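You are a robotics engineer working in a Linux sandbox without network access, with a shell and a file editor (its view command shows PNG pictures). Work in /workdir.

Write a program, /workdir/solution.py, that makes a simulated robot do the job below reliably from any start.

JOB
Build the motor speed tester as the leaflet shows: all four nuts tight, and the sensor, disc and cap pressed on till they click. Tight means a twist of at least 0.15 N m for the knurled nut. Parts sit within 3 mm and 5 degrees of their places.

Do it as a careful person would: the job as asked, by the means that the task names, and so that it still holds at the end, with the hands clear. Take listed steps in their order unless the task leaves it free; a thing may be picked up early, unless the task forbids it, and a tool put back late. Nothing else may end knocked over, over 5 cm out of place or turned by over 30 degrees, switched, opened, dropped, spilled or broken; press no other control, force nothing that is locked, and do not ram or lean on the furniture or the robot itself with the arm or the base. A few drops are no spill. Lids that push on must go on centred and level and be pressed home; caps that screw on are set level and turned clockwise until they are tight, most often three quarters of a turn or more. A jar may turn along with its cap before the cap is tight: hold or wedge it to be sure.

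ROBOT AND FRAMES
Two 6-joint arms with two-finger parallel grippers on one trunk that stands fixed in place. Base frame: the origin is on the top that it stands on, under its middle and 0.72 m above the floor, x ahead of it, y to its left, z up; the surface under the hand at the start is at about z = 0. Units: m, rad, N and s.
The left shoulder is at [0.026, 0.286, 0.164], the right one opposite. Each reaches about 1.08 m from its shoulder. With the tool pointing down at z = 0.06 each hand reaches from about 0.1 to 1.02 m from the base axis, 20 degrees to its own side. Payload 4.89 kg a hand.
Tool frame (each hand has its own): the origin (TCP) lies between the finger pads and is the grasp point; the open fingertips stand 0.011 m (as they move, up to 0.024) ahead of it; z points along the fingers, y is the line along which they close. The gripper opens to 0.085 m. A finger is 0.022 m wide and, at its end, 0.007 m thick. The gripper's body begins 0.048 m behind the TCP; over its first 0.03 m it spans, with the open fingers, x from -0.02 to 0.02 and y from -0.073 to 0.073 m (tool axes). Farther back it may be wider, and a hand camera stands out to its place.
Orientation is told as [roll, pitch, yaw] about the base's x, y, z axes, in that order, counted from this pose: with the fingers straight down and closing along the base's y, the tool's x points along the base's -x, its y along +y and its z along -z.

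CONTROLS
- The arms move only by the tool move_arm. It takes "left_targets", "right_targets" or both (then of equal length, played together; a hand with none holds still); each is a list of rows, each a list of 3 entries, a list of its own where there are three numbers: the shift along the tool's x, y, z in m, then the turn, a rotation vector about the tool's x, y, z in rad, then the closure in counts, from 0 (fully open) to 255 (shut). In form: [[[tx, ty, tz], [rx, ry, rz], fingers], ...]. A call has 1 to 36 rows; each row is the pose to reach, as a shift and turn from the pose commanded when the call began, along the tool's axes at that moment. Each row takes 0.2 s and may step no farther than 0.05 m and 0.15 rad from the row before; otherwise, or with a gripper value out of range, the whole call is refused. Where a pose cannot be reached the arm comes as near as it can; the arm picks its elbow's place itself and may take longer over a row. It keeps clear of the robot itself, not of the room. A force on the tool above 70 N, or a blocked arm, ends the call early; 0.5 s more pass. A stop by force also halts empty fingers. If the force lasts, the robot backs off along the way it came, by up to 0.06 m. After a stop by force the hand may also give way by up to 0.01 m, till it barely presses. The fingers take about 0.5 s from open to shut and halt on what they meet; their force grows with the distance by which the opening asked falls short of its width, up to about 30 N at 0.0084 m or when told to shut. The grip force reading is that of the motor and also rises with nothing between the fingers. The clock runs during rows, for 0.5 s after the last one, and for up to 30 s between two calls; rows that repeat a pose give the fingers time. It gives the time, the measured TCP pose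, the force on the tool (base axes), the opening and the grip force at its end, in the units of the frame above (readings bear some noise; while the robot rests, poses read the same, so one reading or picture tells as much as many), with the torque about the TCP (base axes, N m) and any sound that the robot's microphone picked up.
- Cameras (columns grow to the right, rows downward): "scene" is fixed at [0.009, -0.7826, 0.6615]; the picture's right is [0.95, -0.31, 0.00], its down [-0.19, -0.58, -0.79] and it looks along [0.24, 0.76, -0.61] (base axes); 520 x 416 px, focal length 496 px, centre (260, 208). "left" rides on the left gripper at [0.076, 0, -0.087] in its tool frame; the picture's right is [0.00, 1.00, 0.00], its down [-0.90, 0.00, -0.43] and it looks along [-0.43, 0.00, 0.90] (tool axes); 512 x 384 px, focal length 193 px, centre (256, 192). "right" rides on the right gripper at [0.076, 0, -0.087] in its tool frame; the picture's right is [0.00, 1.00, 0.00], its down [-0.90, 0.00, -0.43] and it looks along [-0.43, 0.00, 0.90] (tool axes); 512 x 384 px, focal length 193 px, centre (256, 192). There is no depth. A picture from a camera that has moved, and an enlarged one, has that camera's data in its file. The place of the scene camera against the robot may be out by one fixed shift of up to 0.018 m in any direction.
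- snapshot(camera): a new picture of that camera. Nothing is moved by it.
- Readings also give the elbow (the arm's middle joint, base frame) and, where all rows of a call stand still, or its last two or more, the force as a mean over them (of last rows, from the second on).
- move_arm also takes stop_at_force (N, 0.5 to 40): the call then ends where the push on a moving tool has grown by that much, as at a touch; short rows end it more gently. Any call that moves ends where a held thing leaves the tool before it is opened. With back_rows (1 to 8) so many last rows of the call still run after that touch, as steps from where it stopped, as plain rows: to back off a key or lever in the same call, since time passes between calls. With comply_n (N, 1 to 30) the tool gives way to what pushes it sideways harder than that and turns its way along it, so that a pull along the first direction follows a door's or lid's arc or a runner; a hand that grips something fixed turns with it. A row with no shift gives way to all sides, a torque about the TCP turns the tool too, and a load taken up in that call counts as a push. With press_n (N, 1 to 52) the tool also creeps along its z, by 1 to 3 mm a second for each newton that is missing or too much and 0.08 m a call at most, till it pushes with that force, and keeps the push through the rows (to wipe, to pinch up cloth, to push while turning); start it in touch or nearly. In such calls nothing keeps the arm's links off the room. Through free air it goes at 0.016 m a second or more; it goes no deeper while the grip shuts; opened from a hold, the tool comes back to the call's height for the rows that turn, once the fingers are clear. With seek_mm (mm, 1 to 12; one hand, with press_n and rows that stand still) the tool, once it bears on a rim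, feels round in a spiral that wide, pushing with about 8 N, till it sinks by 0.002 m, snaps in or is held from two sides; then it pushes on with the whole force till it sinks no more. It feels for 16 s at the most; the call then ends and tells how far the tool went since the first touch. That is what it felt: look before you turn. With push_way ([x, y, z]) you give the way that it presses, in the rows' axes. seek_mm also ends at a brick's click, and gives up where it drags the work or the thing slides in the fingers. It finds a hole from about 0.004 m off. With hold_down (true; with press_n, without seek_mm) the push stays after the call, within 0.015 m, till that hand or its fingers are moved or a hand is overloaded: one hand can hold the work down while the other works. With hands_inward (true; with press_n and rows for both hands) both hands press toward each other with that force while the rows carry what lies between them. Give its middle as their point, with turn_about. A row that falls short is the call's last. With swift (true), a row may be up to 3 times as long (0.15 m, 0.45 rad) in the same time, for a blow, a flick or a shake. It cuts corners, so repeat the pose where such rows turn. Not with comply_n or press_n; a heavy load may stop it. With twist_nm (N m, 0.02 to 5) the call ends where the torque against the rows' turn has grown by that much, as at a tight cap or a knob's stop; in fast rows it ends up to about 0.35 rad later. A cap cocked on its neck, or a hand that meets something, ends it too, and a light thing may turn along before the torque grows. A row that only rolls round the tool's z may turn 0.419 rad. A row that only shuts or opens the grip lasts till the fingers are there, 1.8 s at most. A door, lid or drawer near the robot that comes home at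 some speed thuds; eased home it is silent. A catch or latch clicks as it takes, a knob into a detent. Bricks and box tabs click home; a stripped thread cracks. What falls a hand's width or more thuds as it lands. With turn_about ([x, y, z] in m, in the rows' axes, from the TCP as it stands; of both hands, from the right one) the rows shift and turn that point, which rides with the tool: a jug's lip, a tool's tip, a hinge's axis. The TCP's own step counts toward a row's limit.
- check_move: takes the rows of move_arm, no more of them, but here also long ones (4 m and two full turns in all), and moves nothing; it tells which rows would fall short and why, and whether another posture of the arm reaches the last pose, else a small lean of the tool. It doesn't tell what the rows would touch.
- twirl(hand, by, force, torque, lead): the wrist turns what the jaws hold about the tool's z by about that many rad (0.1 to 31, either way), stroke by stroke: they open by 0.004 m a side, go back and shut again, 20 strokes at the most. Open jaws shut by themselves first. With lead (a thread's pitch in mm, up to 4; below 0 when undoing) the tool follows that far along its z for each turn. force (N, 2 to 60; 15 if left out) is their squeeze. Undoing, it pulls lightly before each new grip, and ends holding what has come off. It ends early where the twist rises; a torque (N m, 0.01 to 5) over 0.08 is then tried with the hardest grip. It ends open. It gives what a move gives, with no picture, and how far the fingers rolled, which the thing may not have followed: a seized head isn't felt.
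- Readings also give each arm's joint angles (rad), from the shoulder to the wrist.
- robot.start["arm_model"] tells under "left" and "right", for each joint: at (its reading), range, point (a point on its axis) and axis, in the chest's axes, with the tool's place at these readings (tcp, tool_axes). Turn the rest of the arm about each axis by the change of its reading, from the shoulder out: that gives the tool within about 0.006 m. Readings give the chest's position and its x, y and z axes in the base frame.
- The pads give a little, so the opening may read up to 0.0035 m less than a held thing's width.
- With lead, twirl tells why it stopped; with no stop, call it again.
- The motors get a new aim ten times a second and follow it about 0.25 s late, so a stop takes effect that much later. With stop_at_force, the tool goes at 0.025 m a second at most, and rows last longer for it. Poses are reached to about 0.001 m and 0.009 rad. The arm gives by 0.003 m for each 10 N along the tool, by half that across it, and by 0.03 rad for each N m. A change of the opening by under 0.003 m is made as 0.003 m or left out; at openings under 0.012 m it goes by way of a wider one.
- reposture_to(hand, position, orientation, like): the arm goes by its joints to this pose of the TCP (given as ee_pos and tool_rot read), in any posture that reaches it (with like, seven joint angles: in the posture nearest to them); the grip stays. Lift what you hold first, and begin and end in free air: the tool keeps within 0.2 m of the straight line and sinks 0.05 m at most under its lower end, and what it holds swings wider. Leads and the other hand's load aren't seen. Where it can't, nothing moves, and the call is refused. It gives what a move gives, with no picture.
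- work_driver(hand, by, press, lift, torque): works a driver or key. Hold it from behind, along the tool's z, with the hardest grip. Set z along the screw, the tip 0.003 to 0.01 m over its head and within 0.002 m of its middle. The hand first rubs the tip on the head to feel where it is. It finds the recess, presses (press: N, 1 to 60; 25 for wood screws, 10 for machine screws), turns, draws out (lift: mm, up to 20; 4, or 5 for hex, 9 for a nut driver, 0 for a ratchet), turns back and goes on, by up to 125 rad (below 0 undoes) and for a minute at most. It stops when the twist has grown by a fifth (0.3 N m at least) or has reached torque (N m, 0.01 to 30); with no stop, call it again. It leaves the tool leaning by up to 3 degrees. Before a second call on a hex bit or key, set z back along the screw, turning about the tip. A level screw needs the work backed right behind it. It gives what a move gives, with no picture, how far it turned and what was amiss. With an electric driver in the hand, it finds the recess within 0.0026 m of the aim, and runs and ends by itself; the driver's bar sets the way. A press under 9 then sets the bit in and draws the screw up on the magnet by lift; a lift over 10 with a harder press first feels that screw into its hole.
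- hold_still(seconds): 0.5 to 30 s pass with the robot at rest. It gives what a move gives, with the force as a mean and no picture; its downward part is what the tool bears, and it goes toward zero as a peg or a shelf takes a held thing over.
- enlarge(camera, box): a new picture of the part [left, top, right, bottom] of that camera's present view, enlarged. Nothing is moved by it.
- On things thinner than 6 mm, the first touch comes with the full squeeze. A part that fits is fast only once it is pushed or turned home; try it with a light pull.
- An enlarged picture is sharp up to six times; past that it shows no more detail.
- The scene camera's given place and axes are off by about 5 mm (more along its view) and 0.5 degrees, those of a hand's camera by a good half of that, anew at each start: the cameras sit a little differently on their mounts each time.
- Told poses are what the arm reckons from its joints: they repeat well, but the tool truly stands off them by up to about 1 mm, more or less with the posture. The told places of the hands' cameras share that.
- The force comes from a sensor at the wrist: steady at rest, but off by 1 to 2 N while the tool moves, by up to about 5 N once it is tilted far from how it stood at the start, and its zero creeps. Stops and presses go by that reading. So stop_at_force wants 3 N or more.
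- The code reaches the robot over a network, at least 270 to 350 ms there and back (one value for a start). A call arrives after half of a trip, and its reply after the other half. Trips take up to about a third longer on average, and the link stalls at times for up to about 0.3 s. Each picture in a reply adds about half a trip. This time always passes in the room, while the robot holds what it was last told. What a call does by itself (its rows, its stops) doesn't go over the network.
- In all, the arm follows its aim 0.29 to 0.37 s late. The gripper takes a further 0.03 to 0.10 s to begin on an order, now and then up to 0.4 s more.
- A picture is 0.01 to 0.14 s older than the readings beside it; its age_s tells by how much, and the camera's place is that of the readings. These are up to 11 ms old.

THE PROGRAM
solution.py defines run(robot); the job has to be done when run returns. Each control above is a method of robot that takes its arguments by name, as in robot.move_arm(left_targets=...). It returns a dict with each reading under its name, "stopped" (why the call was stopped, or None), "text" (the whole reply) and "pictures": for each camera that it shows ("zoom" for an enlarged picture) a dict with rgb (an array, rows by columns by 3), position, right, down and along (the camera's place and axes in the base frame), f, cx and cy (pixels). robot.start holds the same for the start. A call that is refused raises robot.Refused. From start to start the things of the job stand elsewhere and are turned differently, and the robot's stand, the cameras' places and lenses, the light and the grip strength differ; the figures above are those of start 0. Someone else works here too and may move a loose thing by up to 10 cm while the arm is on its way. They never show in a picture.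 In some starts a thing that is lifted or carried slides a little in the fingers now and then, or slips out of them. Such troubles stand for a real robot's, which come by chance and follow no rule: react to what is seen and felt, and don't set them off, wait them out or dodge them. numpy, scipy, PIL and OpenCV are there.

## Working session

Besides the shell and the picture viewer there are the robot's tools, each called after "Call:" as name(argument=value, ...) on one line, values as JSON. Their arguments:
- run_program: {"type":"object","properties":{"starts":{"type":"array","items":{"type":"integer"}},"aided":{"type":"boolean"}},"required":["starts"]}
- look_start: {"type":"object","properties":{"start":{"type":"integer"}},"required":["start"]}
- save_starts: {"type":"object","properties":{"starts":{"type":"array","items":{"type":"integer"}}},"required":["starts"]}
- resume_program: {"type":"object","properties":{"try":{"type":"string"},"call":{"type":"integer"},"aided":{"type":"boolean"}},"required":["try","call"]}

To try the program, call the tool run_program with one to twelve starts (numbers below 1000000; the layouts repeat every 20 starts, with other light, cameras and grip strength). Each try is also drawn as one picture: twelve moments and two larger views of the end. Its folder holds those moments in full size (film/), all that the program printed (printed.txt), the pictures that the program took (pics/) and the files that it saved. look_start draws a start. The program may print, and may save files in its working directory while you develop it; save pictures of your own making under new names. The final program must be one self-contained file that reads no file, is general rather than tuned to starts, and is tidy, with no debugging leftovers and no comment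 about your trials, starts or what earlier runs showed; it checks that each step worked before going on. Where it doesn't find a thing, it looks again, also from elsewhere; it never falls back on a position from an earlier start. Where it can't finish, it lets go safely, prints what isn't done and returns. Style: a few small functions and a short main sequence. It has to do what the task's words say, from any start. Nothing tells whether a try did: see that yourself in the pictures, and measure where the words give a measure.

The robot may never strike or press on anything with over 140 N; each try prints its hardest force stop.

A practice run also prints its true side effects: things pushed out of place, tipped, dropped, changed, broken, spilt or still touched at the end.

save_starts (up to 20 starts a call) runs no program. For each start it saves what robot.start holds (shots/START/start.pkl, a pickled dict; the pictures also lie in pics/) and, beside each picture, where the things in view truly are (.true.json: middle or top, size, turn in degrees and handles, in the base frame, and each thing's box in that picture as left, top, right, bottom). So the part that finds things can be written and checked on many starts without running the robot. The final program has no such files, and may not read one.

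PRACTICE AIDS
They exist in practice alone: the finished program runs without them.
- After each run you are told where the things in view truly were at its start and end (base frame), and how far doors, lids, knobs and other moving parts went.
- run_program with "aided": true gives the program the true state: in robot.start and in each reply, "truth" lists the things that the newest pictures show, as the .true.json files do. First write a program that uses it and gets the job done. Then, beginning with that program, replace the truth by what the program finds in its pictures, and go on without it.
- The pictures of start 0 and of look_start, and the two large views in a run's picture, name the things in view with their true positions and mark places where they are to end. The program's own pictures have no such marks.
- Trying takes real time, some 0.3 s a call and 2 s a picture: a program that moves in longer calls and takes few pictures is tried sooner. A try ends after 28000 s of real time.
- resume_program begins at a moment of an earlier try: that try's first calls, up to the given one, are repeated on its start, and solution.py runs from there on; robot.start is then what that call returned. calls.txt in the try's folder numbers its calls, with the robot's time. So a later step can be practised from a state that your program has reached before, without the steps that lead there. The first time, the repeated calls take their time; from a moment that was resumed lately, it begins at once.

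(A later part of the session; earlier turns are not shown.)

```bash
cd /workdir && cat src/f_hold.py
```

```text
# ---------------------------------------------------------------- taking hold and putting down

@dataclass
class Grip:
    """The hand's pose in a part's own axes, the width between the pads and the opening before."""
    pose: np.ndarray
    width: float
    opening: float


HOLDS = {  # where the fingertips meet, and the widths at even turns round the part
    BASE: ((-0.08, 0, 0.045), [0.006] * 2),
    POST: ((0, 0, 0.064), [0.015] * 4),
    PLATE: ((0, 0, 0.001), [0.058] * 2),
    NUT: ((0, 0, 0.004), [0.022] * 24),
    MOTOR: ((0, -0.001, 0.089), [0.008, 0.010] * 2),
    SENSOR: ((0, 0, 0.009), [0.028, 0.022] * 2),
    DISC: ((0, 0, 0.0055), [0.025] * 24),
    CAP: ((0, 0, 0.003), [0.026] * 24),
    POST_DOWN: ((0, 0, 0.003), [0.015] * 2),
    MOTOR_DOWN: ((-0.06, 0, 0.009), [0.034] * 2),
    NUT_LEANING: ((0, 0, 0.004), [0.022] * 2),
    NUT_DOWN: ((0.001, 0, 0.0045), [0.022, 0.014] * 2),
    NUT_OVER: ((0, 0, 0.003), [0.022] * 24),
    CAP_DOWN: ((0.001, 0, 0.006), [0.026, 0.019] * 2),
    CAP_OVER: ((0, 0, 0.003), [0.026] * 24),
    SENSOR_LEANING: ((0, 0, 0.005), [0.028] * 2),
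    SENSOR_DOWN: ((0, 0, 0.005), [0.028] * 2),
    SENSOR_STEEP: ((0, 0, 0.009), [0.022] * 2),
    SENSOR_ON_END: ((0, 0, 0.008), [0.022] * 2),
    SENSOR_OVER: ((0, 0, 0.003), [0.028] * 2),
}
LEANS = 0, 0.25, -0.25, 0.45, -0.45, 0.65, -0.65, 0.85, -0.85
SHIFTS = {POST_DOWN: (0.017, -0.017, 0.034, -0.034), MOTOR_DOWN: (0.015, 0.03, -0.012)}


def grips(shape, lean=0.0):
    """The ways to hold a part. A leaning hand takes it with the lower corner of its pads."""
    tips, widths = HOLDS[shape]
    for (k, width), room in product(enumerate(widths), (0.014, 0.008)):
        corner = raised(pose(*tips, 2 * PI * k / len(widths), lean), 0.002 * abs(lean))
        yield Grip(corner @ pose(-0.007 * np.sign(lean), 0, tip_length(width)), width, width + room)


def shifted_grips(shape):
    """Upright grips beside the middle, for a part that lies close to something else."""
    if shape in SHIFTS:
        return [replace(grip, pose=pose(x) @ grip.pose) for grip in grips(shape) for x in SHIFTS[shape]]
    return [replace(grip, pose=grip.pose @ pose(x)) for grip in grips(shape) for x in (0.007, -0.007)]


def tipping_grips(shape):
    """The grips of a hand that leans toward a fallen part's top, and will set it down leaning back."""
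    half = (tilt_of(shape.lie) - tilt_of(shape.tipped.lie)) / 2
    return [grip for lean in (half + 0.15, half + 0.05) for grip in grips(shape, lean)
            if not shape.period or abs(wrap(yaw_of(grip.pose), shape.period)) < 0.1]


def strain(bench, H, opening, but=None):
    """How awkward a pose of the hand is; infinite where it can't be taken."""
    if not all(bench.allows(H @ pose(z=back)) for back in (0, 0.06, 0.12)):
        return np.inf
    hands = [Thing(gripper(round(1000 * opening)), H @ pose(z=back)) for back in (0, 0.04, 0.08)]
    room = gap(hands, bench.things(but))
    if room < 0.001 or hands[0].lowest() < -0.002:
        return np.inf
    return 0.01 / room + 0.1 * bench.arm.posture(H)[1] ** 2


def clutter(view, H, opening):
    """How much there is to be seen where the fingers would come down."""
    ys = opening / 2 + np.arange(0.001, 0.017, 0.001)
    spots = np.array(list(product(np.arange(-0.013, 0.014, 0.001), np.r_[-ys, ys], [-0.02])))
    return np.linalg.norm(lookup(view.field, view.pixels(moved(H, spots))[None]), axis=2).mean()


def ranked_grips(bench, part, *choices):
    """The grips that can take the part from where it lies and have not failed there; of each choice, easy ones first."""
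    def cost(grip):
        H = part.pose @ grip.pose
        for failed in bench.failed:
            miss = abs(step_to(H, failed.pose))
            if grip.opening == failed.opening and miss[:3].max() < 0.004 and miss[3:].max() < 0.1:
                return np.inf
        return (strain(bench, H, grip.opening, part) + 8 * clutter(bench.view, H, grip.opening)
                + 0.006 / (grip.opening - grip.width))

    for choice in choices:
        options = sorted(((cost(grip), grip) for grip in choice), key=lambda pair: pair[0])
        yield from (grip for price, grip in options if price < np.inf)


def grasp(bench, part, grip):
    """Close the fingers on a part, after a last look at it."""
    arm = bench.arm
    arm.opening = grip.opening
    bench.failed.append(replace(grip, pose=part.pose @ grip.pose))
    bench.go(part.pose @ grip.pose @ pose(z=0.12))
    arm.straight(part.pose @ grip.pose @ pose(z=0.045))
    seen = bench.spot(part, (0.003, 0.003, 0, 0, 0, part.shape.play[5] / 4))
    if not seen:
        raise Failed(f"the {part.shape.name} is no longer there")
    H = seen.pose @ grip.pose
    arm.straight(H @ pose(z=0.035))
    if not arm.straight(H, stop_at_force=6) and step_to(H, arm.hand)[2] > 0.003:
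        raise Failed("something is in the fingers' way")
    arm.set_fingers(0)
    if abs(arm.read("opening") - grip.width) > 0.003:
        raise Failed(f"the fingers did not close on the {part.shape.name}")
    bench.failed.pop()
    x, _, z = step_to(arm.hand, H)[:3]
    return Thing(part.shape, pose(x, 0, z) @ inv(grip.pose), pivot=grip.pose)


def pick(bench, part, grip):
    """Take hold of a part, lift it gently off whatever it stands on, and draw back."""
    arm = bench.arm
    bench.held, bench.source = grasp(bench, part, grip), part
    bench.loose.remove(part)
    H = arm.aim
    if not arm.straight(raised(H, 0.025), stop_at_force=15):
        bench.failed.append(replace(grip, pose=part.pose @ grip.pose))
        arm.straight(H, stop_at_force=10)
        let_go(bench)
        raise Failed(f"the {part.shape.name} does not come up")
    if not arm.straight(raised(H @ pose(z=0.06), 0.025)):
        raise Failed(f"the {part.shape.name} did not come along")


def measure_held(bench):
    """See how the part sits in the fingers, and whether it has slid along them."""
    hand = bench.arm.hand
    part = bench.load(hand)[0]
    views, shape = [bench.look(part, 0.016)], part.shape
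    narrow = shape in (POST, SENSOR)  # between the pads, their size does not tell their depth
    spread = np.array([0.004, 0.0025, 0.008, 0, 0.05 * (shape.radius > 0.04), min(0.02, shape.period)])
    seen = measure(part, views, spread * [1, 1, not narrow, 1, 1, 1])
    if seen.score < SURE or narrow and step_to(part.pose @ part.pivot, seen.pose @ part.pivot)[0] < -0.0022:
        spread[0] *= 0.025 if narrow else 1
        slides = np.arange(0.004, shape.height - HOLDS[shape][0][2], 0.008)
        fits = [measure(replace(part, pose=raised(part.pose, -slide)), views, spread) for slide in slides]
        seen = max(fits + [seen] * (not narrow), key=lambda fit: fit.score)
    if seen.score < SEEN:
        raise Failed(f"the {shape.name} does not sit well in the fingers")
    bench.held.pose = inv(hand) @ seen.pose


def let_go(bench):
    """Open the fingers a little and draw back."""
    bench.held = None
    bench.arm.set_fingers(bench.arm.read("opening") + 0.008)
    bench.arm.straight(bench.arm.aim @ pose(z=0.06), stop_at_force=20)


def free_poses(bench, shape, near):
    """Poses within easy reach in which a part would stand clear of all that shows, the nearest first."""
    places = np.array(list(product(np.arange(0.15, 0.56, 0.015), bench.middle + np.arange(-0.4, 0.4, 0.015))))
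    places = places[np.linalg.norm(places - bench.arm.shoulder[:2], axis=1) > 0.28 + shape.radius / 2]
    footprint = shape.skin[np.unique((shape.skin[:, :2] / 0.008).round(), axis=0, return_index=True)[1]]
    rooms = np.array([bench.survey.room(places[:, None] + moved(pose(yaw=yaw), footprint)[:, :2]).min(1)
                      for yaw in TURNS[::2]]).T.clip(0, 0.035)
    for k in np.argsort(np.linalg.norm(places - near[:2, 3], axis=1) - 20 * rooms.max(1)):
        if rooms[k].max() > 0.008:
            yield [pose(*places[k], 0, yaw) for yaw in TURNS[::2][rooms[k] > 0.8 * rooms[k].max()]]


def put_down(bench, keep_free=()):
    """Set the held part down on a free place, else where it came from. A fallen one needs room to be tipped up."""
    arm, shape = bench.arm, bench.held.shape
    onward = tipping_grips(shape) if shape is not shape.upright else []

    def options():
        for poses in free_poses(bench, shape, arm.aim):
            poses = [P for P in poses if gap([Thing(shape, P)], [*bench.things(), *keep_free]) > 0.025]
            hands = [P @ inv(bench.held.pose) for P in poses]
            hands = [raised(H, max(0, -bench.fingers(H).lowest())) for H in hands]
            strains = [strain(bench, H, arm.read("opening") + 0.008) for H in hands]
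            for k in np.argsort(strains):
                if strains[k] < np.inf and (not onward or any(strain(bench, poses[k] @ grip.pose, grip.opening) < 1.2
                                                              for grip in onward[::4])):
                    yield hands[k]
        if bench.source.shape is shape and not keep_free:
            yield bench.source.pose @ inv(bench.held.pose)

    H = next(options(), None)
    if H is None:
        raise Failed(f"there is no room to put the {shape.name} down")
    bench.go(raised(H, 0.045))
    arm.straight(raised(H, -0.005), stop_at_force=4)
    if arm.hand[2, 3] - H[2, 3] > 0.03:
        bench.scenery += bench.load(H)
        raise Failed(f"something lies under the {shape.name}")
    foot = bench.load(arm.hand)[0].pose
    let_go(bench)
    bench.loose.insert(0, Thing(shape, pose(*foot[:2, 3], 0, yaw_of(foot))))
    return bench.loose[0]


def move_aside(bench, part, keep_free=()):
    """Take a part from an awkward place, with the hand leaning as far as it must, to an easy one."""
    upright, *leaning = (grips(part.shape, lean) for lean in LEANS)
    for grip in ranked_grips(bench, part, upright, shifted_grips(part.shape), *leaning):
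        pick(bench, part, grip)
        return put_down(bench, keep_free)


def tip_up(bench, part):
    """Turn a fallen part back toward upright, by a quarter turn at the most."""
    shape = part.shape
    for grip in ranked_grips(bench, part, tipping_grips(shape)) if shape is not shape.upright else []:
        pick(bench, part, grip)
        tipped = pose(yaw=yaw_of(grip.pose)) @ shape.lie @ inv(shape.tipped.lie)
        bench.held = Thing(shape.tipped, bench.held.pose @ tipped)
        return put_down(bench)


# ---------------------------------------------------------------- making room to work

def stud_reach(bench, base, studs=STUDS):
    """How far the nearest of these studs is from the arm's own axis, with the base at this pose."""
    return np.hypot(*(moved(base, rim(studs, 0) / 1000) - bench.arm.shoulder)[:, :2].T).min()


def swing(bench, base, way):
    """Poses of the base as it turns about its far end, until its near end is in easy reach."""
    path = [base.pose]
    while stud_reach(bench, path[-1], STUDS[:2]) < 0.262 and len(path) < 45:
        path.append(path[-1] @ pose(0.08, yaw=0.045 * way) @ pose(-0.08))
    return path


def stud_grips(bench, base, path):
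    """The low grips on a near stud that the hand can keep all along this path."""
    fixed = [thing for thing in bench.things(but=base) if thing.shape.height > 0.04]
    for lean, side in product(LEANS[3:], (0.025, -0.025)):
        for grip in grips(BASE, lean):
            grip.pose = pose(y=side) @ grip.pose
            hands = [Thing(gripper(20), P @ grip.pose) for P in path[::-3]]
            if (strain(bench, base.pose @ grip.pose, grip.opening) < np.inf
                    and all(bench.arm.reaches(hand.pose) for hand in hands) and gap(hands, fixed) > 0.005):
                yield grip


def draw_out(bench, base):
    """Swing the base's near end out to where the hand can stand upright over it."""
    base.pose = min((base.pose, base.pose @ pose(yaw=PI)), key=lambda P: stud_reach(bench, P, STUDS[:2]))
    plans = []
    for path in swing(bench, base, 1), swing(bench, base, -1):
        swept = [Thing(BASE, P) for P in path[:0:-3]]
        in_way = [thing for thing in bench.things(but=base) if gap(swept, [thing]) < 0.012]
        grip = next(stud_grips(bench, base, path), None)
        if grip and all(thing.shape in (NUT, MOTOR, SENSOR, DISC, CAP) for thing in in_way):
            plans.append((len(path) + 8 * len(in_way), path, swept, in_way, grip))
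    if not plans:
        raise Failed("there is no room to draw the base out")
    _, path, swept, in_way, grip = min(plans, key=lambda plan: plan[0])
    bench.robot.note("DRAG", base, len(path), Thing(BASE, path[-1]), Thing(BASE, grip.pose), *in_way)
    for part in filter(None, map(bench.find, in_way)):
        if not move_aside(bench, part, swept):
            raise Failed(f"the {part.shape.name} is in the base's way")
    hold = grasp(bench, base, grip)
    bench.arm.follow([bench.arm.aim @ hold.pose @ inv(path[0]) @ P @ inv(hold.pose) for P in path])
    end = bench.arm.hand @ hold.pose
    base.pose = pose(*end[:2, 3], 0, yaw_of(end))
    let_go(bench)


def make_room(bench):
    """Clear the sweep of the arm's shoulder, and bring the base within easy reach."""
    outmost = pose(0.24, bench.middle - bench.arm.sign * 0.35, 0.3)
    for _ in range(4):
        motors = [part for part in bench.loose if part.shape is MOTOR]
        if not bench.arm.swings_clear(outmost, motors):
            if motor := bench.find(motors[0]):
                move_aside(bench, motor)
        elif len(bench.tester) == 1 and stud_reach(bench, bench.deck().pose) < 0.245:
            draw_out(bench, bench.deck())
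        else:
            return
        bench.take_stock()
    raise Failed("there is no room for the arm to work")


def gather(bench):
    """Bring parts out from beside the arm's foot, before the tester bars the way there."""
    near = [part for part in bench.loose if apart(part.pose, pose(*bench.arm.shoulder)) < 0.17]
    for part in filter(None, map(bench.find, near)):
        move_aside(bench, part)
```

```bash
cd /workdir && cat src/g_build.py; cat lib.py; cat t61.py; cat t59.py | head -50; cat lg.py
```

```text
# ---------------------------------------------------------------- building

@dataclass(eq=False)
class Step:
    """A part, the part that takes it, its seat there, and how deep it goes in.

    Proud is how far above its seat it comes to rest before it is screwed or pressed home.
    """
    shape: Shape
    host: Shape
    seat: np.ndarray
    ways_round: int
    depth: float
    proud: float = 0.0


POST_STEPS = [Step(POST, BASE, pose(x / 1000, y / 1000, 0.014), 4, 0.106, 0.001) for x, y in STUDS]
STEPS = (POST_STEPS + [Step(PLATE, BASE, pose(z=0.104), 2, 0.016)]
         + [Step(NUT, BASE, pose(x / 1000, y / 1000, 0.112), 24, 0.008, 0.0055) for x, y in STUDS]
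         + [Step(MOTOR, PLATE, pose(z=-0.061), 1, 0.076),
            Step(SENSOR, PLATE, pose(-0.039, 0, 0.001), 2, 0.007, 0.002),
            Step(DISC, MOTOR, pose(z=0.086), 1, 0.032, 0.002),
            Step(CAP, DISC, pose(z=0.018), 24, 0.014, 0.002)])
ATTEMPTS = 7


def seats(bench, step):
    """The poses in which the step's part may end."""
    host = next(thing for thing in bench.tester if thing.shape is step.host)
    return [host.pose @ step.seat @ pose(yaw=2 * PI * k / step.ways_round) for k in range(step.ways_round)]


def nearest_seat(bench, step, P):
    return min(seats(bench, step), key=lambda seat: abs(yaw_of(inv(seat) @ P)))


def height(bench, step):
    """How far the held part is above its seat."""
    return (bench.load(bench.arm.hand)[0].pose - seats(bench, step)[0])[2, 3]


def easiest_seat(bench, step, hand, width):
    """The seat that is easiest to serve with the hand so placed on the part, or None."""
    options = [(strain(bench, seat @ hand, width + 0.008), seat) for seat in seats(bench, step)]
    cost, seat = min(options, key=lambda option: option[0])
    return seat if cost < np.inf else None


def fetch(bench, step, again):
    """Take up the step's part in such a way that it can go on its seat; if need be, stand it up first."""
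    for part in bench.find_all(step.shape, fell=again):
        for _ in range(8):
            if part.shape is step.shape:
                leans = LEANS[:5] if step.shape is PLATE else [0]
                for grip in ranked_grips(bench, part, *(grips(part.shape, lean) for lean in leans)):
                    if easiest_seat(bench, step, grip.pose, grip.width) is not None:
                        return pick(bench, part, grip)
            placed = tip_up(bench, part) or move_aside(bench, part)
            part = placed and bench.find(placed)
            if not part:
                break
    raise Failed(f"no {step.shape.name} is to be seen within reach")


def line_up(bench, step):
    """Bring the held part just over its seat, going by fresh pictures of both."""
    def over_seat(height):
        return raised(nearest_seat(bench, step, seat) @ inv(bench.held.pose), step.depth + height)

    seat = easiest_seat(bench, step, inv(bench.held.pose), bench.arm.read("opening"))
    if seat is None:
        raise Failed(f"the {step.shape.name} can't be brought to its seat")
    H = over_seat(0.03)
    if step.shape.radius > 0.04:
        H = max((H @ pose(y=aside) for aside in (0.085, -0.085)),
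                key=lambda P: bench.allows(P) * bench.clearance(P))
    bench.go(H)
    bench.follow_tester()
    measure_held(bench)
    if apart(H, over_seat(0)) > 0.01:
        bench.arm.straight(over_seat(0.03))
    bench.arm.straight(over_seat(0.005))


def lower(bench, step):
    """Lower the part on to its seat, feeling for the hole wherever it catches."""
    arm = bench.arm
    for _ in range(4):
        arm.straight(raised(arm.aim, -height(bench, step) - 0.004), stop_at_force=8)
        before = height(bench, step)
        bench.robot.note("LEFT", step.shape.name, (1000 * step_to(nearest_seat(bench, step, bench.load(arm.hand)[0].pose), bench.load(arm.hand)[0].pose)).round(1))
        if before < step.proud + 0.0025:
            return
        arm.press(15, seek_mm=4)
        bench.robot.note("SOUGHT", step.shape.name, (1000 * step_to(nearest_seat(bench, step, bench.load(arm.hand)[0].pose), bench.load(arm.hand)[0].pose)).round(1))
        if before - height(bench, step) < 0.001:
            measure_held(bench)
    raise Failed(f"the {step.shape.name} does not go in")


def tighten(bench, step):
    """Run the nut down its stud until it is both down and tight."""
    arm = bench.arm
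    for _ in range(6):
        arm.hear(bench.robot.twirl(hand=arm.side, by=31, torque=0.25, lead=1.0))
        bench.robot.note("TWIRLED", height(bench, step) * 1000, arm.reply["stopped"])
        if "twist" in (arm.reply["stopped"] or "") and height(bench, step) < 0.0025:
            return
        z = arm.aim[2, 3] + max(0, 0.001 - height(bench, step))
        arm.straight(pose(*seats(bench, step)[0][:2, 3], z, yaw_of(arm.aim)))
    raise Failed("the nut does not come tight")


def click_home(bench, step):
    """Press the held part on until it clicks."""
    arm = bench.arm
    for force in 35, 50:
        arm.press(force)
        bench.robot.note("PRESSED", step.shape.name, height(bench, step) * 1000, arm.sounds)
        if re.search("snap|click", " ".join(arm.sounds)):
            return
    raise Failed(f"the {step.shape.name} did not click")


def look_at_seat(bench, step):
    """The step's part as it is seen on its seat, or None."""
    shape = step.shape
    bench.tester.append(Thing(shape, seats(bench, step)[0]))
    try:
        part = bench.inspect(bench.tester[-1], (0.004, 0.004, 0.008 * (shape is not NUT), 0, 0, shape.play[5]))
        if not part or part.score < SURE and not (shape is NUT and bench.view.shows_colour(part)):
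            return None
        if shape is not PLATE:
            bench.follow_tester()
        return part
    finally:
        bench.tester.pop()


def take_at_seat(bench, step):
    """Take hold of the part again if it is on its seat already, and turn it square."""
    part = look_at_seat(bench, step)
    for grip in ranked_grips(bench, part, grips(step.shape)) if part else []:
        bench.held = grasp(bench, part, grip)
        seat = nearest_seat(bench, step, part.pose)
        if abs(yaw_of(inv(seat) @ part.pose)) > 0.03 and step.ways_round < 24:
            bench.arm.straight(raised(seat, height(bench, step)) @ inv(bench.held.pose))
        return True
    return False


def confirm(bench, step, foot):
    """See that the part, let go of at this pose, sits in its place; then count it to the tester."""
    part = look_at_seat(bench, step)
    if not part:
        raise Failed(f"the {step.shape.name} is not on its seat")
    seat = nearest_seat(bench, step, foot)
    miss = step_to(seat, part.pose)
    askew = wrap(miss[5], step.shape.period) if step.shape.period else 0
    bench.robot.note("CONFIRM", step.shape.name, (miss[:3] * 1000).round(1), np.degrees(askew).round(1))
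    if np.hypot(*miss[:2]) > 0.0027 or miss[2] > 0.003 or abs(askew) > 0.055:
        raise Failed(f"the {step.shape.name} does not sit true")
    bench.tester.append(Thing(step.shape, seat @ pose(*miss[:2], 0, askew)))
    bench.arm.sounds.clear()


def turned_posts(bench):
    """The steps whose posts no longer stand square, before the plate covers them."""
    bench.go(bench.viewpoint(bench.deck()))
    bench.follow_tester()
    for step in POST_STEPS:
        seat = seats(bench, step)[0]
        post = min(bench.tester, key=lambda thing: apart(thing.pose, seat))
        seen = bench.spot(post, (0.003, 0.003, 0, 0, 0, 0.7))
        if not seen or abs(wrap(yaw_of(inv(seat) @ seen.pose), PI / 2)) > 0.07:
            bench.tester.remove(post)
            return [step]
    return []


def fit(bench, step, again):
    """Take the step's part, set it on its seat, make it fast, and see that it sits there."""
    if bench.held or not (again and take_at_seat(bench, step)):
        if not bench.held:
            fetch(bench, step, again)
        line_up(bench, step)
        bench.arm.sounds.clear()
    lower(bench, step)
    foot = bench.load(bench.arm.hand)[0].pose
    if step.shape is NUT:
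        tighten(bench, step)
    if step.shape in (SENSOR, DISC, CAP):
        click_home(bench, step)
    let_go(bench)
    confirm(bench, step, foot)


def back_off(bench):
    """Draw the hand back, letting go of whatever does not come along."""
    arm = bench.arm
    with suppress(Failed):
        if bench.held and arm.read("opening") > 0.003:
            if arm.straight(raised(arm.aim, 0.04), stop_at_force=12):
                return
    let_go(bench)


def get_ready(bench, step, mishaps):
    """Know how things stand. After a mishap, draw back and look round anew."""
    if mishaps:
        back_off(bench)
    if mishaps or not bench.survey:
        bench.idle.stand_aside()
        bench.take_stock()
    if bench.held and (mishaps % 2 == 0 or bench.held.shape is not step.shape or tilt_of(bench.held.pose) > 0.1):
        put_down(bench)
    if not bench.held:
        make_room(bench)


def withdraw(bench):
    """Put down what the hand still holds, and lift the hand clear."""
    with suppress(Failed, bench.robot.Refused):
        back_off(bench)
        if bench.held:
            put_down(bench)
        bench.arm.straight(raised(bench.arm.aim, max(0, 0.28 - bench.arm.aim[2, 3])))


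def run(robot):
    bench, todo, begun, mishaps = Bench(robot), list(STEPS), [], 0
    while todo and mishaps < ATTEMPTS and len(begun) < 3 * len(STEPS):
        try:
            get_ready(bench, todo[0], mishaps)
            if not begun and not bench.held:
                gather(bench)
            if todo[0].shape is PLATE and not bench.held:
                todo[:0] = turned_posts(bench)
            begun.append(todo[0])
            fit(bench, todo[0], again=begun.count(todo[0]) > 1)
            todo, mishaps = todo[1:], 0
        except (Failed, robot.Refused) as trouble:
            print(f"While at the {todo[0].shape.name}: {trouble}.")
            mishaps += 1
    withdraw(bench)
    print("Not fitted: " + ", ".join(step.shape.name for step in todo) if todo else "The tester is built.")
import glob
for _f in sorted(glob.glob('/workdir/src/[a-y]_*.py')): exec(compile(open(_f).read(),_f,'exec'))
from dat import load
import pickle,time,sys
np.set_printoptions(precision=4,suppress=True,linewidth=170)
def hand_of(pic):
    C=np.eye(4); C[:3]=np.transpose([pic[k] for k in("right","down","along","position")])
    M=np.eye(4); a=np.arctan2(.43,.9); M[:3]=np.array([[0,1,0],[np.cos(a),0,np.sin(a)],[np.sin(a),0,-np.cos(a)],[-.076,0,.087]]).T
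    return C@inv(M)
def mkview(pic,mount=None,w=85): return View(pic,np.zeros(6) if mount is None else mount,[Thing(gripper(w),hand_of(pic))])
NAMES={'steel base':BASE,'top plate':PLATE,'square post':POST,'test motor':MOTOR,'speed sensor':SENSOR,'striped disc':DISC,'shaft cap':CAP,'knurled nut':NUT}
def show(view,things,scale=1):
    im=np.uint8(view.colour[...,::-1]).copy(); im[view.clear<.5]=im[view.clear<.5]//2+np.uint8([60,0,0])
    im=cv2.resize(im,None,fx=scale,fy=scale)
    for t in things:
        vis=view.visible(t)
        for (u,v),s in zip(view.pixels(moved(t.pose,t.shape.edges)),vis):
            if s: cv2.circle(im,(int(u*scale*8-4),int(v*scale*8-4)),8,(0,0,255),-1,cv2.LINE_AA,3)
    return im
def tile(ims,n,name='pics/g.png'):
    H=max(i.shape[0] for i in ims);W=max(i.shape[1] for i in ims); ims=[np.pad(i,((0,H-i.shape[0]),(0,W-i.shape[1]),(0,0))) for i in ims]
    while len(ims)%n: ims.append(ims[0]*0)
    cv2.imwrite(name,np.vstack([np.hstack(ims[i:i+n]) for i in range(0,len(ims),n)]))
class FakeRobot:
    def __init__(s,n): s.start=pickle.load(open(f'/workdir/shots/{n%20}/start.pkl','rb'))
def armview(pic,mount,arm,w=85):
    H=hand_of(pic); v=View(pic,mount); v.mask([Thing(gripper(w),H)]+(arm.body(H) if arm.posture(H) else [])); return v
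SH={(k if isinstance(s,Fallen) else s.name):s for k,s in list(globals().items()) if isinstance(s,Shape)}
def unpickle(f):
    out=[]
    try:
        with open(f,'rb') as h:
            while True: out.append(pickle.load(h))
    except (EOFError,FileNotFoundError): return out
def rundir(r): return sorted(glob.glob(f'/workdir/runs/*{r}') or glob.glob(f'/workdir/runs/*_start{r}'))[-1]
def runpics(r):
    P={}
    for q in unpickle(rundir(r)+'/pics.pkl'): P[q['n']]=q
    return P
def runfits(r): return unpickle(rundir(r)+'/fits.pkl')
def decode(q): return dict(q,rgb=cv2.imdecode(q['rgb'],1)[...,::-1].copy())
def handof(q):
    h=q['hand']; side=min(('left','right'),key=lambda s:np.linalg.norm(np.subtract(h[s+'_ee_pos'],q['position'])))
    return pose(*h[side+'_ee_pos'],*h[side+'_tool_rot'][::-1]),h[side+'_opening']
def runview(q,mount):
    H,w=handof(q); return View(decode(q),mount,[Thing(gripper(max(0,round(w*1000)-2)),H)])
# which really taken poses does stays_clear reject
from t30 import *
import re,collections
for f in sorted(glob.glob('runs/02[1-7]_start*/log.txt')):
    n=int(re.search(r'start(\d+)',f)[1]); l=n%20; b=mkbench(l); L=open(f).read().split('\n')
    lf=[t for t in b.scenery if t.shape is LEAFLET]
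    if not lf: continue
    sc=[Thing(WALL,pose(np.median([t.pose[0,3] for t in lf]))),Thing(TRUNK,pose())]+b.idle.body(pose(*b.idle.shoulder[:2],.35,-1.4*b.idle.sign)@pose(.485-.065*b.idle.sign))+lf
    c=collections.Counter(); tot=0
    for i,s in enumerate(L):
        p=re.search(r'ee_pos: (\[.*?\]) \| tool_rot: (\[.*?\])',s)
        if p and b.arm.side+'_targets' in L[i-1]:
            H=pose(*eval(p[1]),*eval(p[2])[::-1]); tot+=1
            if b.arm.posture(H):
                for t in sc:
                    if not b.arm.stays_clear(H,[t]):
                        J=b.arm.posture(H)[3]; d=t.shape.distance(moved(inv(t.pose),np.linspace(J[:-1],J[1:],6).reshape(-1,3))).min()
                        c[t.shape.name[:5],int(d*200)*5,'L'*('leant' in s)]+=1
    if c: print(f[5:17],tot,dict(c))
from t30 import *
import re
def stock(r,k,l):
    b=mkbench(l); L=open(rundir(r)+'/log.txt').read(); P=runpics(r)
    ns=[int(m) for m in re.findall(r'\[(\d+)\] snapshot.*look_round',L)]
    groups=np.split(ns,np.flatnonzero(np.diff(ns)>4)+1); ns=groups[k]
    mount=np.array(eval(re.search(r'CAL <.*?> (\[.*\])',L)[1]))/1000
    vs=[runview(P[n],mount) for n in ns]
    for v,n in zip(vs,ns): v.mask(v.cover+b.arm.body(handof(P[n])[0]))
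    T=P[ns[-1]]['truth']
    b.scenery=[t for t in b.scenery if t.shape is LEAFLET]; b.scenery=[Thing(WALL,pose(np.median([t.pose[0,3] for t in b.scenery]))),Thing(TRUNK,pose())]+b.idle.body(pose(*b.idle.shoulder[:2],.35,-1.4*b.idle.sign)@pose(.485-.065*b.idle.sign))+b.scenery
    for v in vs: v.mask(b.scenery[2:]+b.tester)
    b.survey=Survey(vs,b.middle); return b
if __name__=='__main__':
  b=stock('027_start152',1,12)
  m=next(t for t in b.loose if t.shape is MOTOR); m.pose=pose(.464,.31); b.loose=[t for t in b.loose if t.shape is not DISC]
  H=pose(.0822,.281,.0288,-1.096,.848); b.held=Thing(DISC,inv(H)@pose(.0758,.2933,0,1.52)); b.arm.reply=dict(b.arm.reply); b.arm.reply['left_opening']=.026; b.arm.opening=0
  im=cv2.cvtColor(np.uint8(np.clip(b.survey.room(b.survey.grid)*4000,0,255)),8)
  n=0
  for poses in free_poses(b,DISC,H):
    P=poses[0]; g=gap([Thing(DISC,P)],b.things()); s=[strain(b,Q@inv(b.held.pose),.034) for Q in poses]; n+=1
    if n<25: print(P[:2,3],len(poses),round(g,3),np.round(s,1))
    cv2.circle(im,tuple(np.int32((P[:2,3]-b.survey.grid[0,0])/CELL).tolist()),2,(0,0,255),-1)
  print(n); cv2.imwrite('pics/g.png',np.ascontiguousarray(im.transpose(1,0,2)[::-1,::-1]))
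# lg.py run from to : compact log
import sys,re,glob
d=sorted(glob.glob(f'/workdir/runs/*{sys.argv[1]}') or glob.glob(f'/workdir/runs/*_start{sys.argv[1]}'))[-1]
a,b=int(sys.argv[2]),int(sys.argv[3]); n=0
for l in open(d+'/log.txt'):
    m=re.match(r'\[(\d+)\]',l)
    if m: n=int(m[1])
    if a<=n<=b:
        l=re.sub(r"\| (right|left) joints allow[^|]*",'',l.rstrip()); l=re.sub(r" cpu=\d+( rss=\d+)?|'(right|left)_targets': |move_arm |ee_pos: |tool_|wrist_|; the commanded pose now lies on the row's line, as far along as the tool got| \((right|left) hand\)|'",'',l)
        l=l.replace('the force on the tool changed by as much as was asked','TOUCH').replace(', ',',').replace(' | ','|').replace('[0.','[.').replace(',0.',',.').replace('-0.','-.')  if not l.startswith('##') else l
        print(l[:420])
```

```bash
cd /workdir && cp -r src src_v7 && cat src/c_vision.py
```

```text
# ---------------------------------------------------------------- pictures

SEEN, SURE, PLAIN = 0.45, 0.65, 0.85  # shares of an outline that a picture has to show
MOUNT_SPREAD = np.array([0.003, 0.003, 0.006, 0.005, 0.005, 0.005])


class View:
    """A picture and its camera. The mount is the camera's error, shared by all its pictures."""

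    def __init__(self, picture, mount, cover=()):
        self.told = np.eye(4)
        self.told[:3] = np.transpose([picture[k] for k in ("right", "down", "along", "position")])
        self.mount, self.focal, self.middle = mount, picture["f"], (picture["cx"], picture["cy"])
        self.cover = cover
        self.colour = cv2.GaussianBlur(np.float32(picture["rgb"]), (0, 0), 0.8)
        tone = np.log(self.colour + 20)
        self.tone = 2 * tone - tone.mean(2, keepdims=True)
        self.field = edge_field(self.tone)
        self.clear = np.pad(np.ones(np.subtract(tone.shape[:2], 6), np.float32), 3)

    def silhouette(self, things):
        covered = np.zeros(self.clear.shape, np.uint8)
        for points in [moved(thing.pose, block) for thing in things for block in thing.shape.blocks]:
            if self.depth(points).min() > 0.005:
                cv2.fillConvexPoly(covered, cv2.convexHull(np.int32(self.pixels(points))), 1)
        return covered

    def mask(self, things):
        """Leave the part of the picture that these things cover out of account."""
        self.clear *= 1 - self.silhouette(things)

    @property
    def camera(self):
        return self.told @ nudge(self.mount)

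    def depth(self, points):
        return moved(inv(self.camera), points)[..., 2]

    def pixels(self, points):
        seen = moved(inv(self.camera), points)
        return seen[..., :2] / np.maximum(seen[..., 2:], 1e-3) * self.focal + self.middle

    def normals(self, points, ways):
        """Where edges lie in the picture, and the directions across them."""
        at = self.pixels(points)
        along = self.pixels(points + 1e-4 * ways) - at
        return at, along[..., ::-1] * [1, -1] / (np.linalg.norm(along, axis=-1, keepdims=True) + 1e-9)

    def visible(self, thing, others=()):
        points, eye = moved(thing.pose, thing.shape.edges), self.camera[:3, 3]
        seen = lookup(self.clear, self.pixels(points)[None])[0] > 0.99
        for other in (*self.cover, *others):
            seen &= ~other.hides(points, eye)
        return seen & ~thing.hides(points + thing.shape.smooth * (points - eye), eye)

    def shows_colour(self, thing):
        """Whether the thing has its tint here."""
        hue, z = thing.shape.tint
        spots = self.pixels(moved(thing.pose, [rim(ring(radius), z) for radius in (0.005, 0.007, 0.009)]))
        return tinted(lookup(self.colour, spots), hue).mean(1).max() > 0.45

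    def stands_out(self, thing):
        """Whether the thing's tint fills its silhouette, and ends there."""
        inside, tint = self.silhouette([thing]), tinted(self.colour, thing.shape.tint[0])
        border = cv2.dilate(inside, np.ones((31, 31))) - inside
        return cv2.mean(tint, inside)[0] - cv2.mean(tint, border)[0] > 0.45

    def mottled(self, thing):
        """Whether the picture is uneven along the thing's key."""
        tones = lookup(self.tone, self.pixels(moved(thing.pose, thing.shape.key[0]))[None]).mean(2)
        return abs(tones - np.roll(tones, 3)).mean() > 0.075


def lookup(image, pixels, way=cv2.INTER_LINEAR):
    return cv2.remap(image, np.float32(np.clip(pixels - 0.5, -9, 9999)), None, way)


def edge_field(tone):
    """Each pixel's edge as a vector at twice its normal's angle, of length 0 to 1."""
    gx, gy = cv2.Sobel(tone, -1, 1, 0) / 8, cv2.Sobel(tone, -1, 0, 1) / 8
    field = np.dstack([(gx * gx - gy * gy).sum(2), 2 * (gx * gy).sum(2)])
    return field / (np.linalg.norm(field, axis=2, keepdims=True) + 0.0025)


def doubled(normals):
    x, y = normals[..., 0], normals[..., 1]
    return np.stack([x * x - y * y, 2 * x * y], -1)


def tinted(colour, hue):
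    """How well colours match a strong hue (in degrees), from 0 to 1. Glare may be any hue."""
    hsv = cv2.cvtColor(np.float32(colour) / 255, cv2.COLOR_RGB2HSV)
    match = (np.clip(2 - abs(wrap(hsv[..., 0] - hue, 360)) / 16, 0, 1)
             * np.clip(hsv[..., 1] * 6 - 1.5, 0, 1))
    return np.maximum(match, 0.4 * (colour[..., 1] > 0.9 * np.percentile(colour[..., 1], 99.9)))


# ---------------------------------------------------------------- finding things on the table

CELL = 0.002


def peaks(heights, count, spacing):
    """The highest cells of a map, no two of them nearer than the spacing."""
    left = heights.copy()
    for _ in range(count):
        row, column = np.unravel_index(left.argmax(), left.shape)
        cv2.circle(left, (column, row), int(spacing / CELL), -1, -1)
        yield row, column


class Survey:
    """Pictures of the table, laid out flat at any height and searched for outlines."""

    def __init__(self, views, y, x=0.33, reach=(0.37, 0.6)):
        self.views, self.layers = views, {}
        self.grid = np.dstack(np.meshgrid(*[np.arange(-half, half, CELL) for half in reach])) + [x, y]

    def flatten(self, z, picture_of, sharpness):
        """A mean of what the views show at height z, in which steep views weigh more; and where any does."""
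        points = np.dstack([self.grid, np.full(self.grid.shape[:2], z)])
        layer, total = 0, 0
        for view in self.views:
            at = view.pixels(points)
            steep = (view.camera[2, 3] - z) / np.linalg.norm(points - view.camera[:3, 3], axis=2)
            weight = np.float32(cv2.erode(lookup(view.clear, at), np.ones((5, 5))) * steep ** sharpness)
            layer, total = layer + np.atleast_3d(picture_of(view, at)) * weight[..., None], total + weight
        return layer / (total[..., None] + 1e-6), total > 0.01

    def edges(self, z):
        if z not in self.layers:
            self.layers[z] = self.flatten(z, lambda view, at: edge_field(lookup(view.tone, at)), 8)
        return self.layers[z]

    def tint(self, hue, z):
        def blots(view, at):
            return cv2.dilate(cv2.blur(tinted(lookup(view.colour, at), hue), (3, 3)), np.ones((9, 9)))

        return self.flatten(z, blots, 2)[0][..., 0]

    def match(self, shape, z, yaw):
        """How well the shape's outline fits at each place, turned so and standing at height z."""
        points = moved(pose(z=z, yaw=yaw), shape.edges)
        across = doubled(moved(pose(yaw=yaw + PI / 2), shape.ways))
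        margin = int(shape.radius / CELL) + 2
        rows, columns = self.grid.shape[:2]
        total = np.zeros((rows, columns), np.float32)
        levels = (points[:, 2] / CELL).round() * CELL
        for level in np.unique(levels):
            field = np.pad(self.edges(level)[0].transpose(2, 0, 1), [(0, 0)] + [(margin, margin)] * 2)
            chosen = levels == level
            cells = np.int32((points[chosen, :2] / CELL).round()) + margin
            for (i, j), weights in zip(cells, across[chosen] / len(points)):
                for plane, weight in zip(field, weights):
                    total = cv2.scaleAdd(plane[j:j + rows, i:i + columns], weight, total)
        return total

    def candidates(self, shape, count, heights=None):
        """The likeliest places of a shape, best first."""
        if count < 1:
            return []
        heights = heights or ((0.0, 0.012) if shape is PLATE else (0.0,))
        turns = max(1, int(shape.period * shape.radius / 0.004))
        trials = list(product(heights, np.arange(turns) * shape.period / turns))
        best, index = np.full(self.grid.shape[:2], -1, np.float32), 0
        for k, trial in enumerate(trials):
            score = self.match(shape, *trial)
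            best, index = np.maximum(best, score), np.where(score > best, k, index)
        if shape.tint:
            best *= np.minimum(1, 0.25 + self.tint(*shape.tint))
        best *= np.clip(2 - abs(self.grid[..., 1] - self.grid[..., 1].mean()) / 0.32, 0.7, 1)
        return [Thing(shape, pose(*self.grid[at], *trials[index[at]]), best[at])
                for at in peaks(best, count, max(0.012, 0.6 * shape.radius))]

    def guesses(self, shape, heights):
        """The likeliest poses of a part that may stand or lie in any way."""
        return [guess for kind, z in product(shape.kinds, heights)
                for guess in self.candidates(kind, 2, [z]) if guess.score > 0.25]

    def marks(self):
        """How much shows at or next to each place of the table, from 0 to 1; 1 where it is out of sight."""
        edges, seen = self.edges(0.0)
        return cv2.dilate(np.where(seen, np.linalg.norm(edges, axis=2), 1), np.ones((3, 3)))

    def changes(self, marks):
        """The places where something shows that is not among these earlier marks."""
        fresh = cv2.GaussianBlur(np.linalg.norm(self.edges(0.0)[0], axis=2) * (1 - marks), (0, 0), 4)
        fresh *= np.all(abs(self.grid - self.grid.mean((0, 1))) < (0.27, 0.43), axis=2)
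        return [pose(*self.grid[at]) for at in peaks(fresh, 8, 0.06) if fresh[at] > 0.25]

    def room(self, points):
        """How far each of these points lies from anything on the table that is more than a line."""
        edges, seen = self.edges(0.0)
        taken = np.uint8(np.linalg.norm(cv2.blur(edges, (2, 2)), axis=2) > 0.4)
        for operation, size in (cv2.MORPH_CLOSE, 9), (cv2.MORPH_OPEN, 7):
            taken = cv2.morphologyEx(taken, operation, np.ones((size, size)))
        room = CELL * cv2.distanceTransform(np.uint8(seen & (taken == 0)), cv2.DIST_L2, 3)
        return lookup(room, (points[..., :2] - self.grid[0, 0]) / CELL + 0.5)


# ---------------------------------------------------------------- measuring things

def rate(poses, points, ways, view, blur):
    """For each pose, the sum of the edges met by an outline, and how many of its points show."""
    field = cv2.GaussianBlur(view.field, (0, 0), blur)
    turns = poses[:, :3, :3].transpose(0, 2, 1)
    at, across = view.normals(points @ turns + poses[:, None, :3, 3], ways @ turns)
    clear = lookup(view.clear, at)
    return ((lookup(field, at) * doubled(across)).sum(2) * clear).sum(1), clear.sum(1)


def search(thing, views, spread, others=()):
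    """Move a thing to the best of many poses round it; spread bounds each of the six ways."""
    dice = np.random.default_rng(0)
    best = thing.pose
    for scale in 1.0, 0.4, 0.15:
        steps = dice.uniform(-scale, scale, (1500, 6)) * spread
        poses = np.tile(np.eye(4), (len(steps), 1, 1))
        poses[:, :3, :3], poses[:, :3, 3] = Rotation.from_rotvec(steps[:, 3:]).as_matrix(), steps[:, :3]
        poses, total = best @ thing.pivot @ poses @ inv(thing.pivot), 0
        for view in views:
            seen = view.visible(thing, others)
            if seen.any():
                blur = 0.7 + 0.1 * scale * max(spread[:3]) * view.focal / view.depth(best[:3, 3])
                total = total + rate(poses, thing.shape.edges[seen], thing.shape.ways[seen], view, blur)[0]
        best = poses[np.argmax(total)]
    thing.pose = best


def nearest_edges(view, points, ways, reach):
    """The picture's edge next to each point: its place, its normal and whether there is one."""
    at, across = view.normals(points, ways)
    offsets = np.arange(-reach - 1.25, reach + 1.3, 0.25)
    colours = lookup(view.colour, at[:, None] + offsets[:, None] * across[:, None], cv2.INTER_CUBIC)
    change = colours[:, 8:] - colours[:, :-8]
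    slope = np.linalg.norm(2 * change - change.mean(2, keepdims=True), axis=2)
    slope /= colours.mean((1, 2))[:, None] + 20
    before, here, after, offsets = slope[:, :-2], slope[:, 1:-1], slope[:, 2:], offsets[5:-5]
    merit = ((here >= before) & (here > after)) * here * np.exp(-(offsets / reach) ** 2)
    pick = np.arange(len(at)), merit.argmax(1)
    shift = offsets[pick[1]] + 0.125 * (after - before)[pick] / (2 * here - before - after + 1e-9)[pick]
    return at + np.clip(shift, -reach, reach)[:, None] * across, across, merit[pick] > 0.05


def solve(misfit, values, prior, sigma):
    """One round of least squares that heeds the prior and pays little heed to stray edges."""
    free = np.flatnonzero(sigma)
    misses, ways = misfit(values), np.eye(len(values))[free]
    slopes = np.transpose([(misfit(values + 1e-5 * way) - misses) / 1e-5 for way in ways])
    stiffness, step = np.take(sigma, free) ** -2.0, np.zeros(len(free))
    for _ in range(12):
        weighed = slopes.T / (0.1 + (misses + slopes @ step) ** 2)
        step = -np.linalg.solve(weighed @ slopes + np.diag(stiffness),
                                weighed @ misses + stiffness * (values - prior)[free])
    return values + step @ ways


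def snap(thing, views, spread, others):
    """Fit a thing to the edges in the pictures, and score it by the share of its outline found."""
    start, step = thing.pose @ thing.pivot, np.zeros(6)

    def misfit(step):
        thing.pose = start @ nudge(step) @ inv(thing.pivot)
        return np.concatenate([((view.pixels(moved(thing.pose, points)) - at) * across).sum(1) / reach
                               for view, points, at, across, reach in pairs] + [[]])

    for leeway in np.geomspace(0.0015, 0.0003, 7):
        pairs, shown = [], 0
        for view in views:
            seen = view.visible(thing, others)
            if seen.any():
                points, ways = thing.shape.edges[seen], thing.shape.ways[seen] @ thing.pose[:3, :3].T
                reach = 1 + leeway * view.focal / view.depth(moved(thing.pose, points.mean(0)))
                at, across, found = nearest_edges(view, moved(thing.pose, points), ways, reach)
                pairs.append((view, points[found], at[found], across[found], reach))
                shown += seen.sum()
        step = solve(misfit, step, 0, spread)
        misses = misfit(step)
    thing.score = (abs(misses) < 0.5).sum() / max(shown, 0.25 * len(thing.shape.edges))


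def measure(thing, views, spread=None, others=()):
    """A copy of the thing, where the pictures show it."""
    thing, spread = replace(thing), thing.shape.play if spread is None else spread
    search(thing, views, spread, others)
    snap(thing, views, spread, others)
    return thing


def likeliest(guesses, views, others):
    """Those guesses that the pictures bear out, at whatever height, the best first."""
    fits = []
    for guess in guesses:
        rise = 0.006 * (len(views) > 1 or guess.pose[2, 3] > 0)
        fit = measure(guess, views, np.maximum(guess.shape.play, [0, 0, rise, 0, 0, 0]), others)
        coloured = not fit.shape.tint or any(view.shows_colour(fit) for view in views)
        if fit.score > SEEN and fit.pose[2, 3] > -0.005 and coloured:
            fits.append(fit)
    return sorted(fits, key=lambda fit: -fit.score)


def variants(part):
    """A small part in all the ways in which it might stand or lie at its place."""
    return [Thing(kind, part.pose @ pose(yaw=turn)) for kind in part.shape.upright.kinds
            for turn in np.arange(0, kind.period + 0.01, 0.5)]


def calibrate(thing, views):
    """Fit the camera's mount, and the thing's place, so that all pictures of the thing agree."""
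    mount, start, edges = views[0].mount, thing.pose, thing.shape.edges
    copies = [measure(thing, [view], (0.01, 0.01, 0.012, 0.01, 0.01, 0.06)) for view in views]
    best = max(copy.score for copy in copies)
    wanted = [(view, view.pixels(moved(copy.pose, edges)))
              for view, copy in zip(views, copies) if copy.score > 0.6 * best]

    def misfit(values):
        mount[:], thing.pose = values[:6], start @ nudge(values[6:])
        return np.concatenate([(view.pixels(moved(thing.pose, edges)) - at).ravel() / view.focal * 100
                               for view, at in wanted])

    values = np.r_[mount, np.zeros(6)]
    for _ in range(4):
        values = solve(misfit, values, 0, np.r_[MOUNT_SPREAD, 0.02, 0.02, 0, 0, 0, 0.2])
    misfit(values)


def key_merits(thing, views):
    """The turns of a thing that its outline leaves open, and how well its key fits in each."""
    turns = np.arange(0, 2 * PI - 0.01, thing.shape.period)
    poses = np.array([thing.pose @ pose(yaw=turn) for turn in turns])
    merits = sum(rate(poses, *thing.shape.key, view, 0.0002 * view.focal / view.depth(poses[0, :3, 3]))[0]
                 for view in views)
    return poses, merits / len(thing.shape.key[0])


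def find_mat(view):
    """The y of the middle of the blue mat."""
    x, y = np.meshgrid(np.arange(0.05, 0.7, 0.01), np.arange(-1.2, 1.2, 0.01), indexing="ij")
    points = np.dstack([x, y, 0 * x])
    red, green, blue = lookup(view.colour, view.pixels(points)).transpose(2, 0, 1)
    blueness = (blue - np.maximum(red, 0.7 * green)) / (blue + red + 10)
    mat = (blueness > 0.72 * np.percentile(blueness, 97)) & (blue < 200)
    cover = np.convolve(mat.sum(0), np.ones(54), "same")
    return y[0, cover >= 0.97 * cover.max()].mean()


def find_leaflets(views, middle):
    """The leaflets that stand behind and beside the mat."""
    places = np.array(list(product(np.arange(0.35, 0.65, 0.005), middle + np.arange(-0.8, 0.8, 0.01))))
    poses = np.tile(np.eye(4), (len(places), 1, 1))
    poses[:, :2, 3] = places
    met, shown = np.sum([rate(poses, LEAFLET.edges[::3], LEAFLET.ways[::3], view, 1.5)
                         for view in views], axis=0)
    merit, found = met / (shown + 10), []
    while merit.max() > 0:
        best = merit.argmax()
        merit[abs(places[:, 1] - places[best, 1]) < 0.45] = 0
        found.append(measure(Thing(LEAFLET, poses[best]), views, (0.02, 0.03, 0, 0, 0, 0.07)))
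    return found
```

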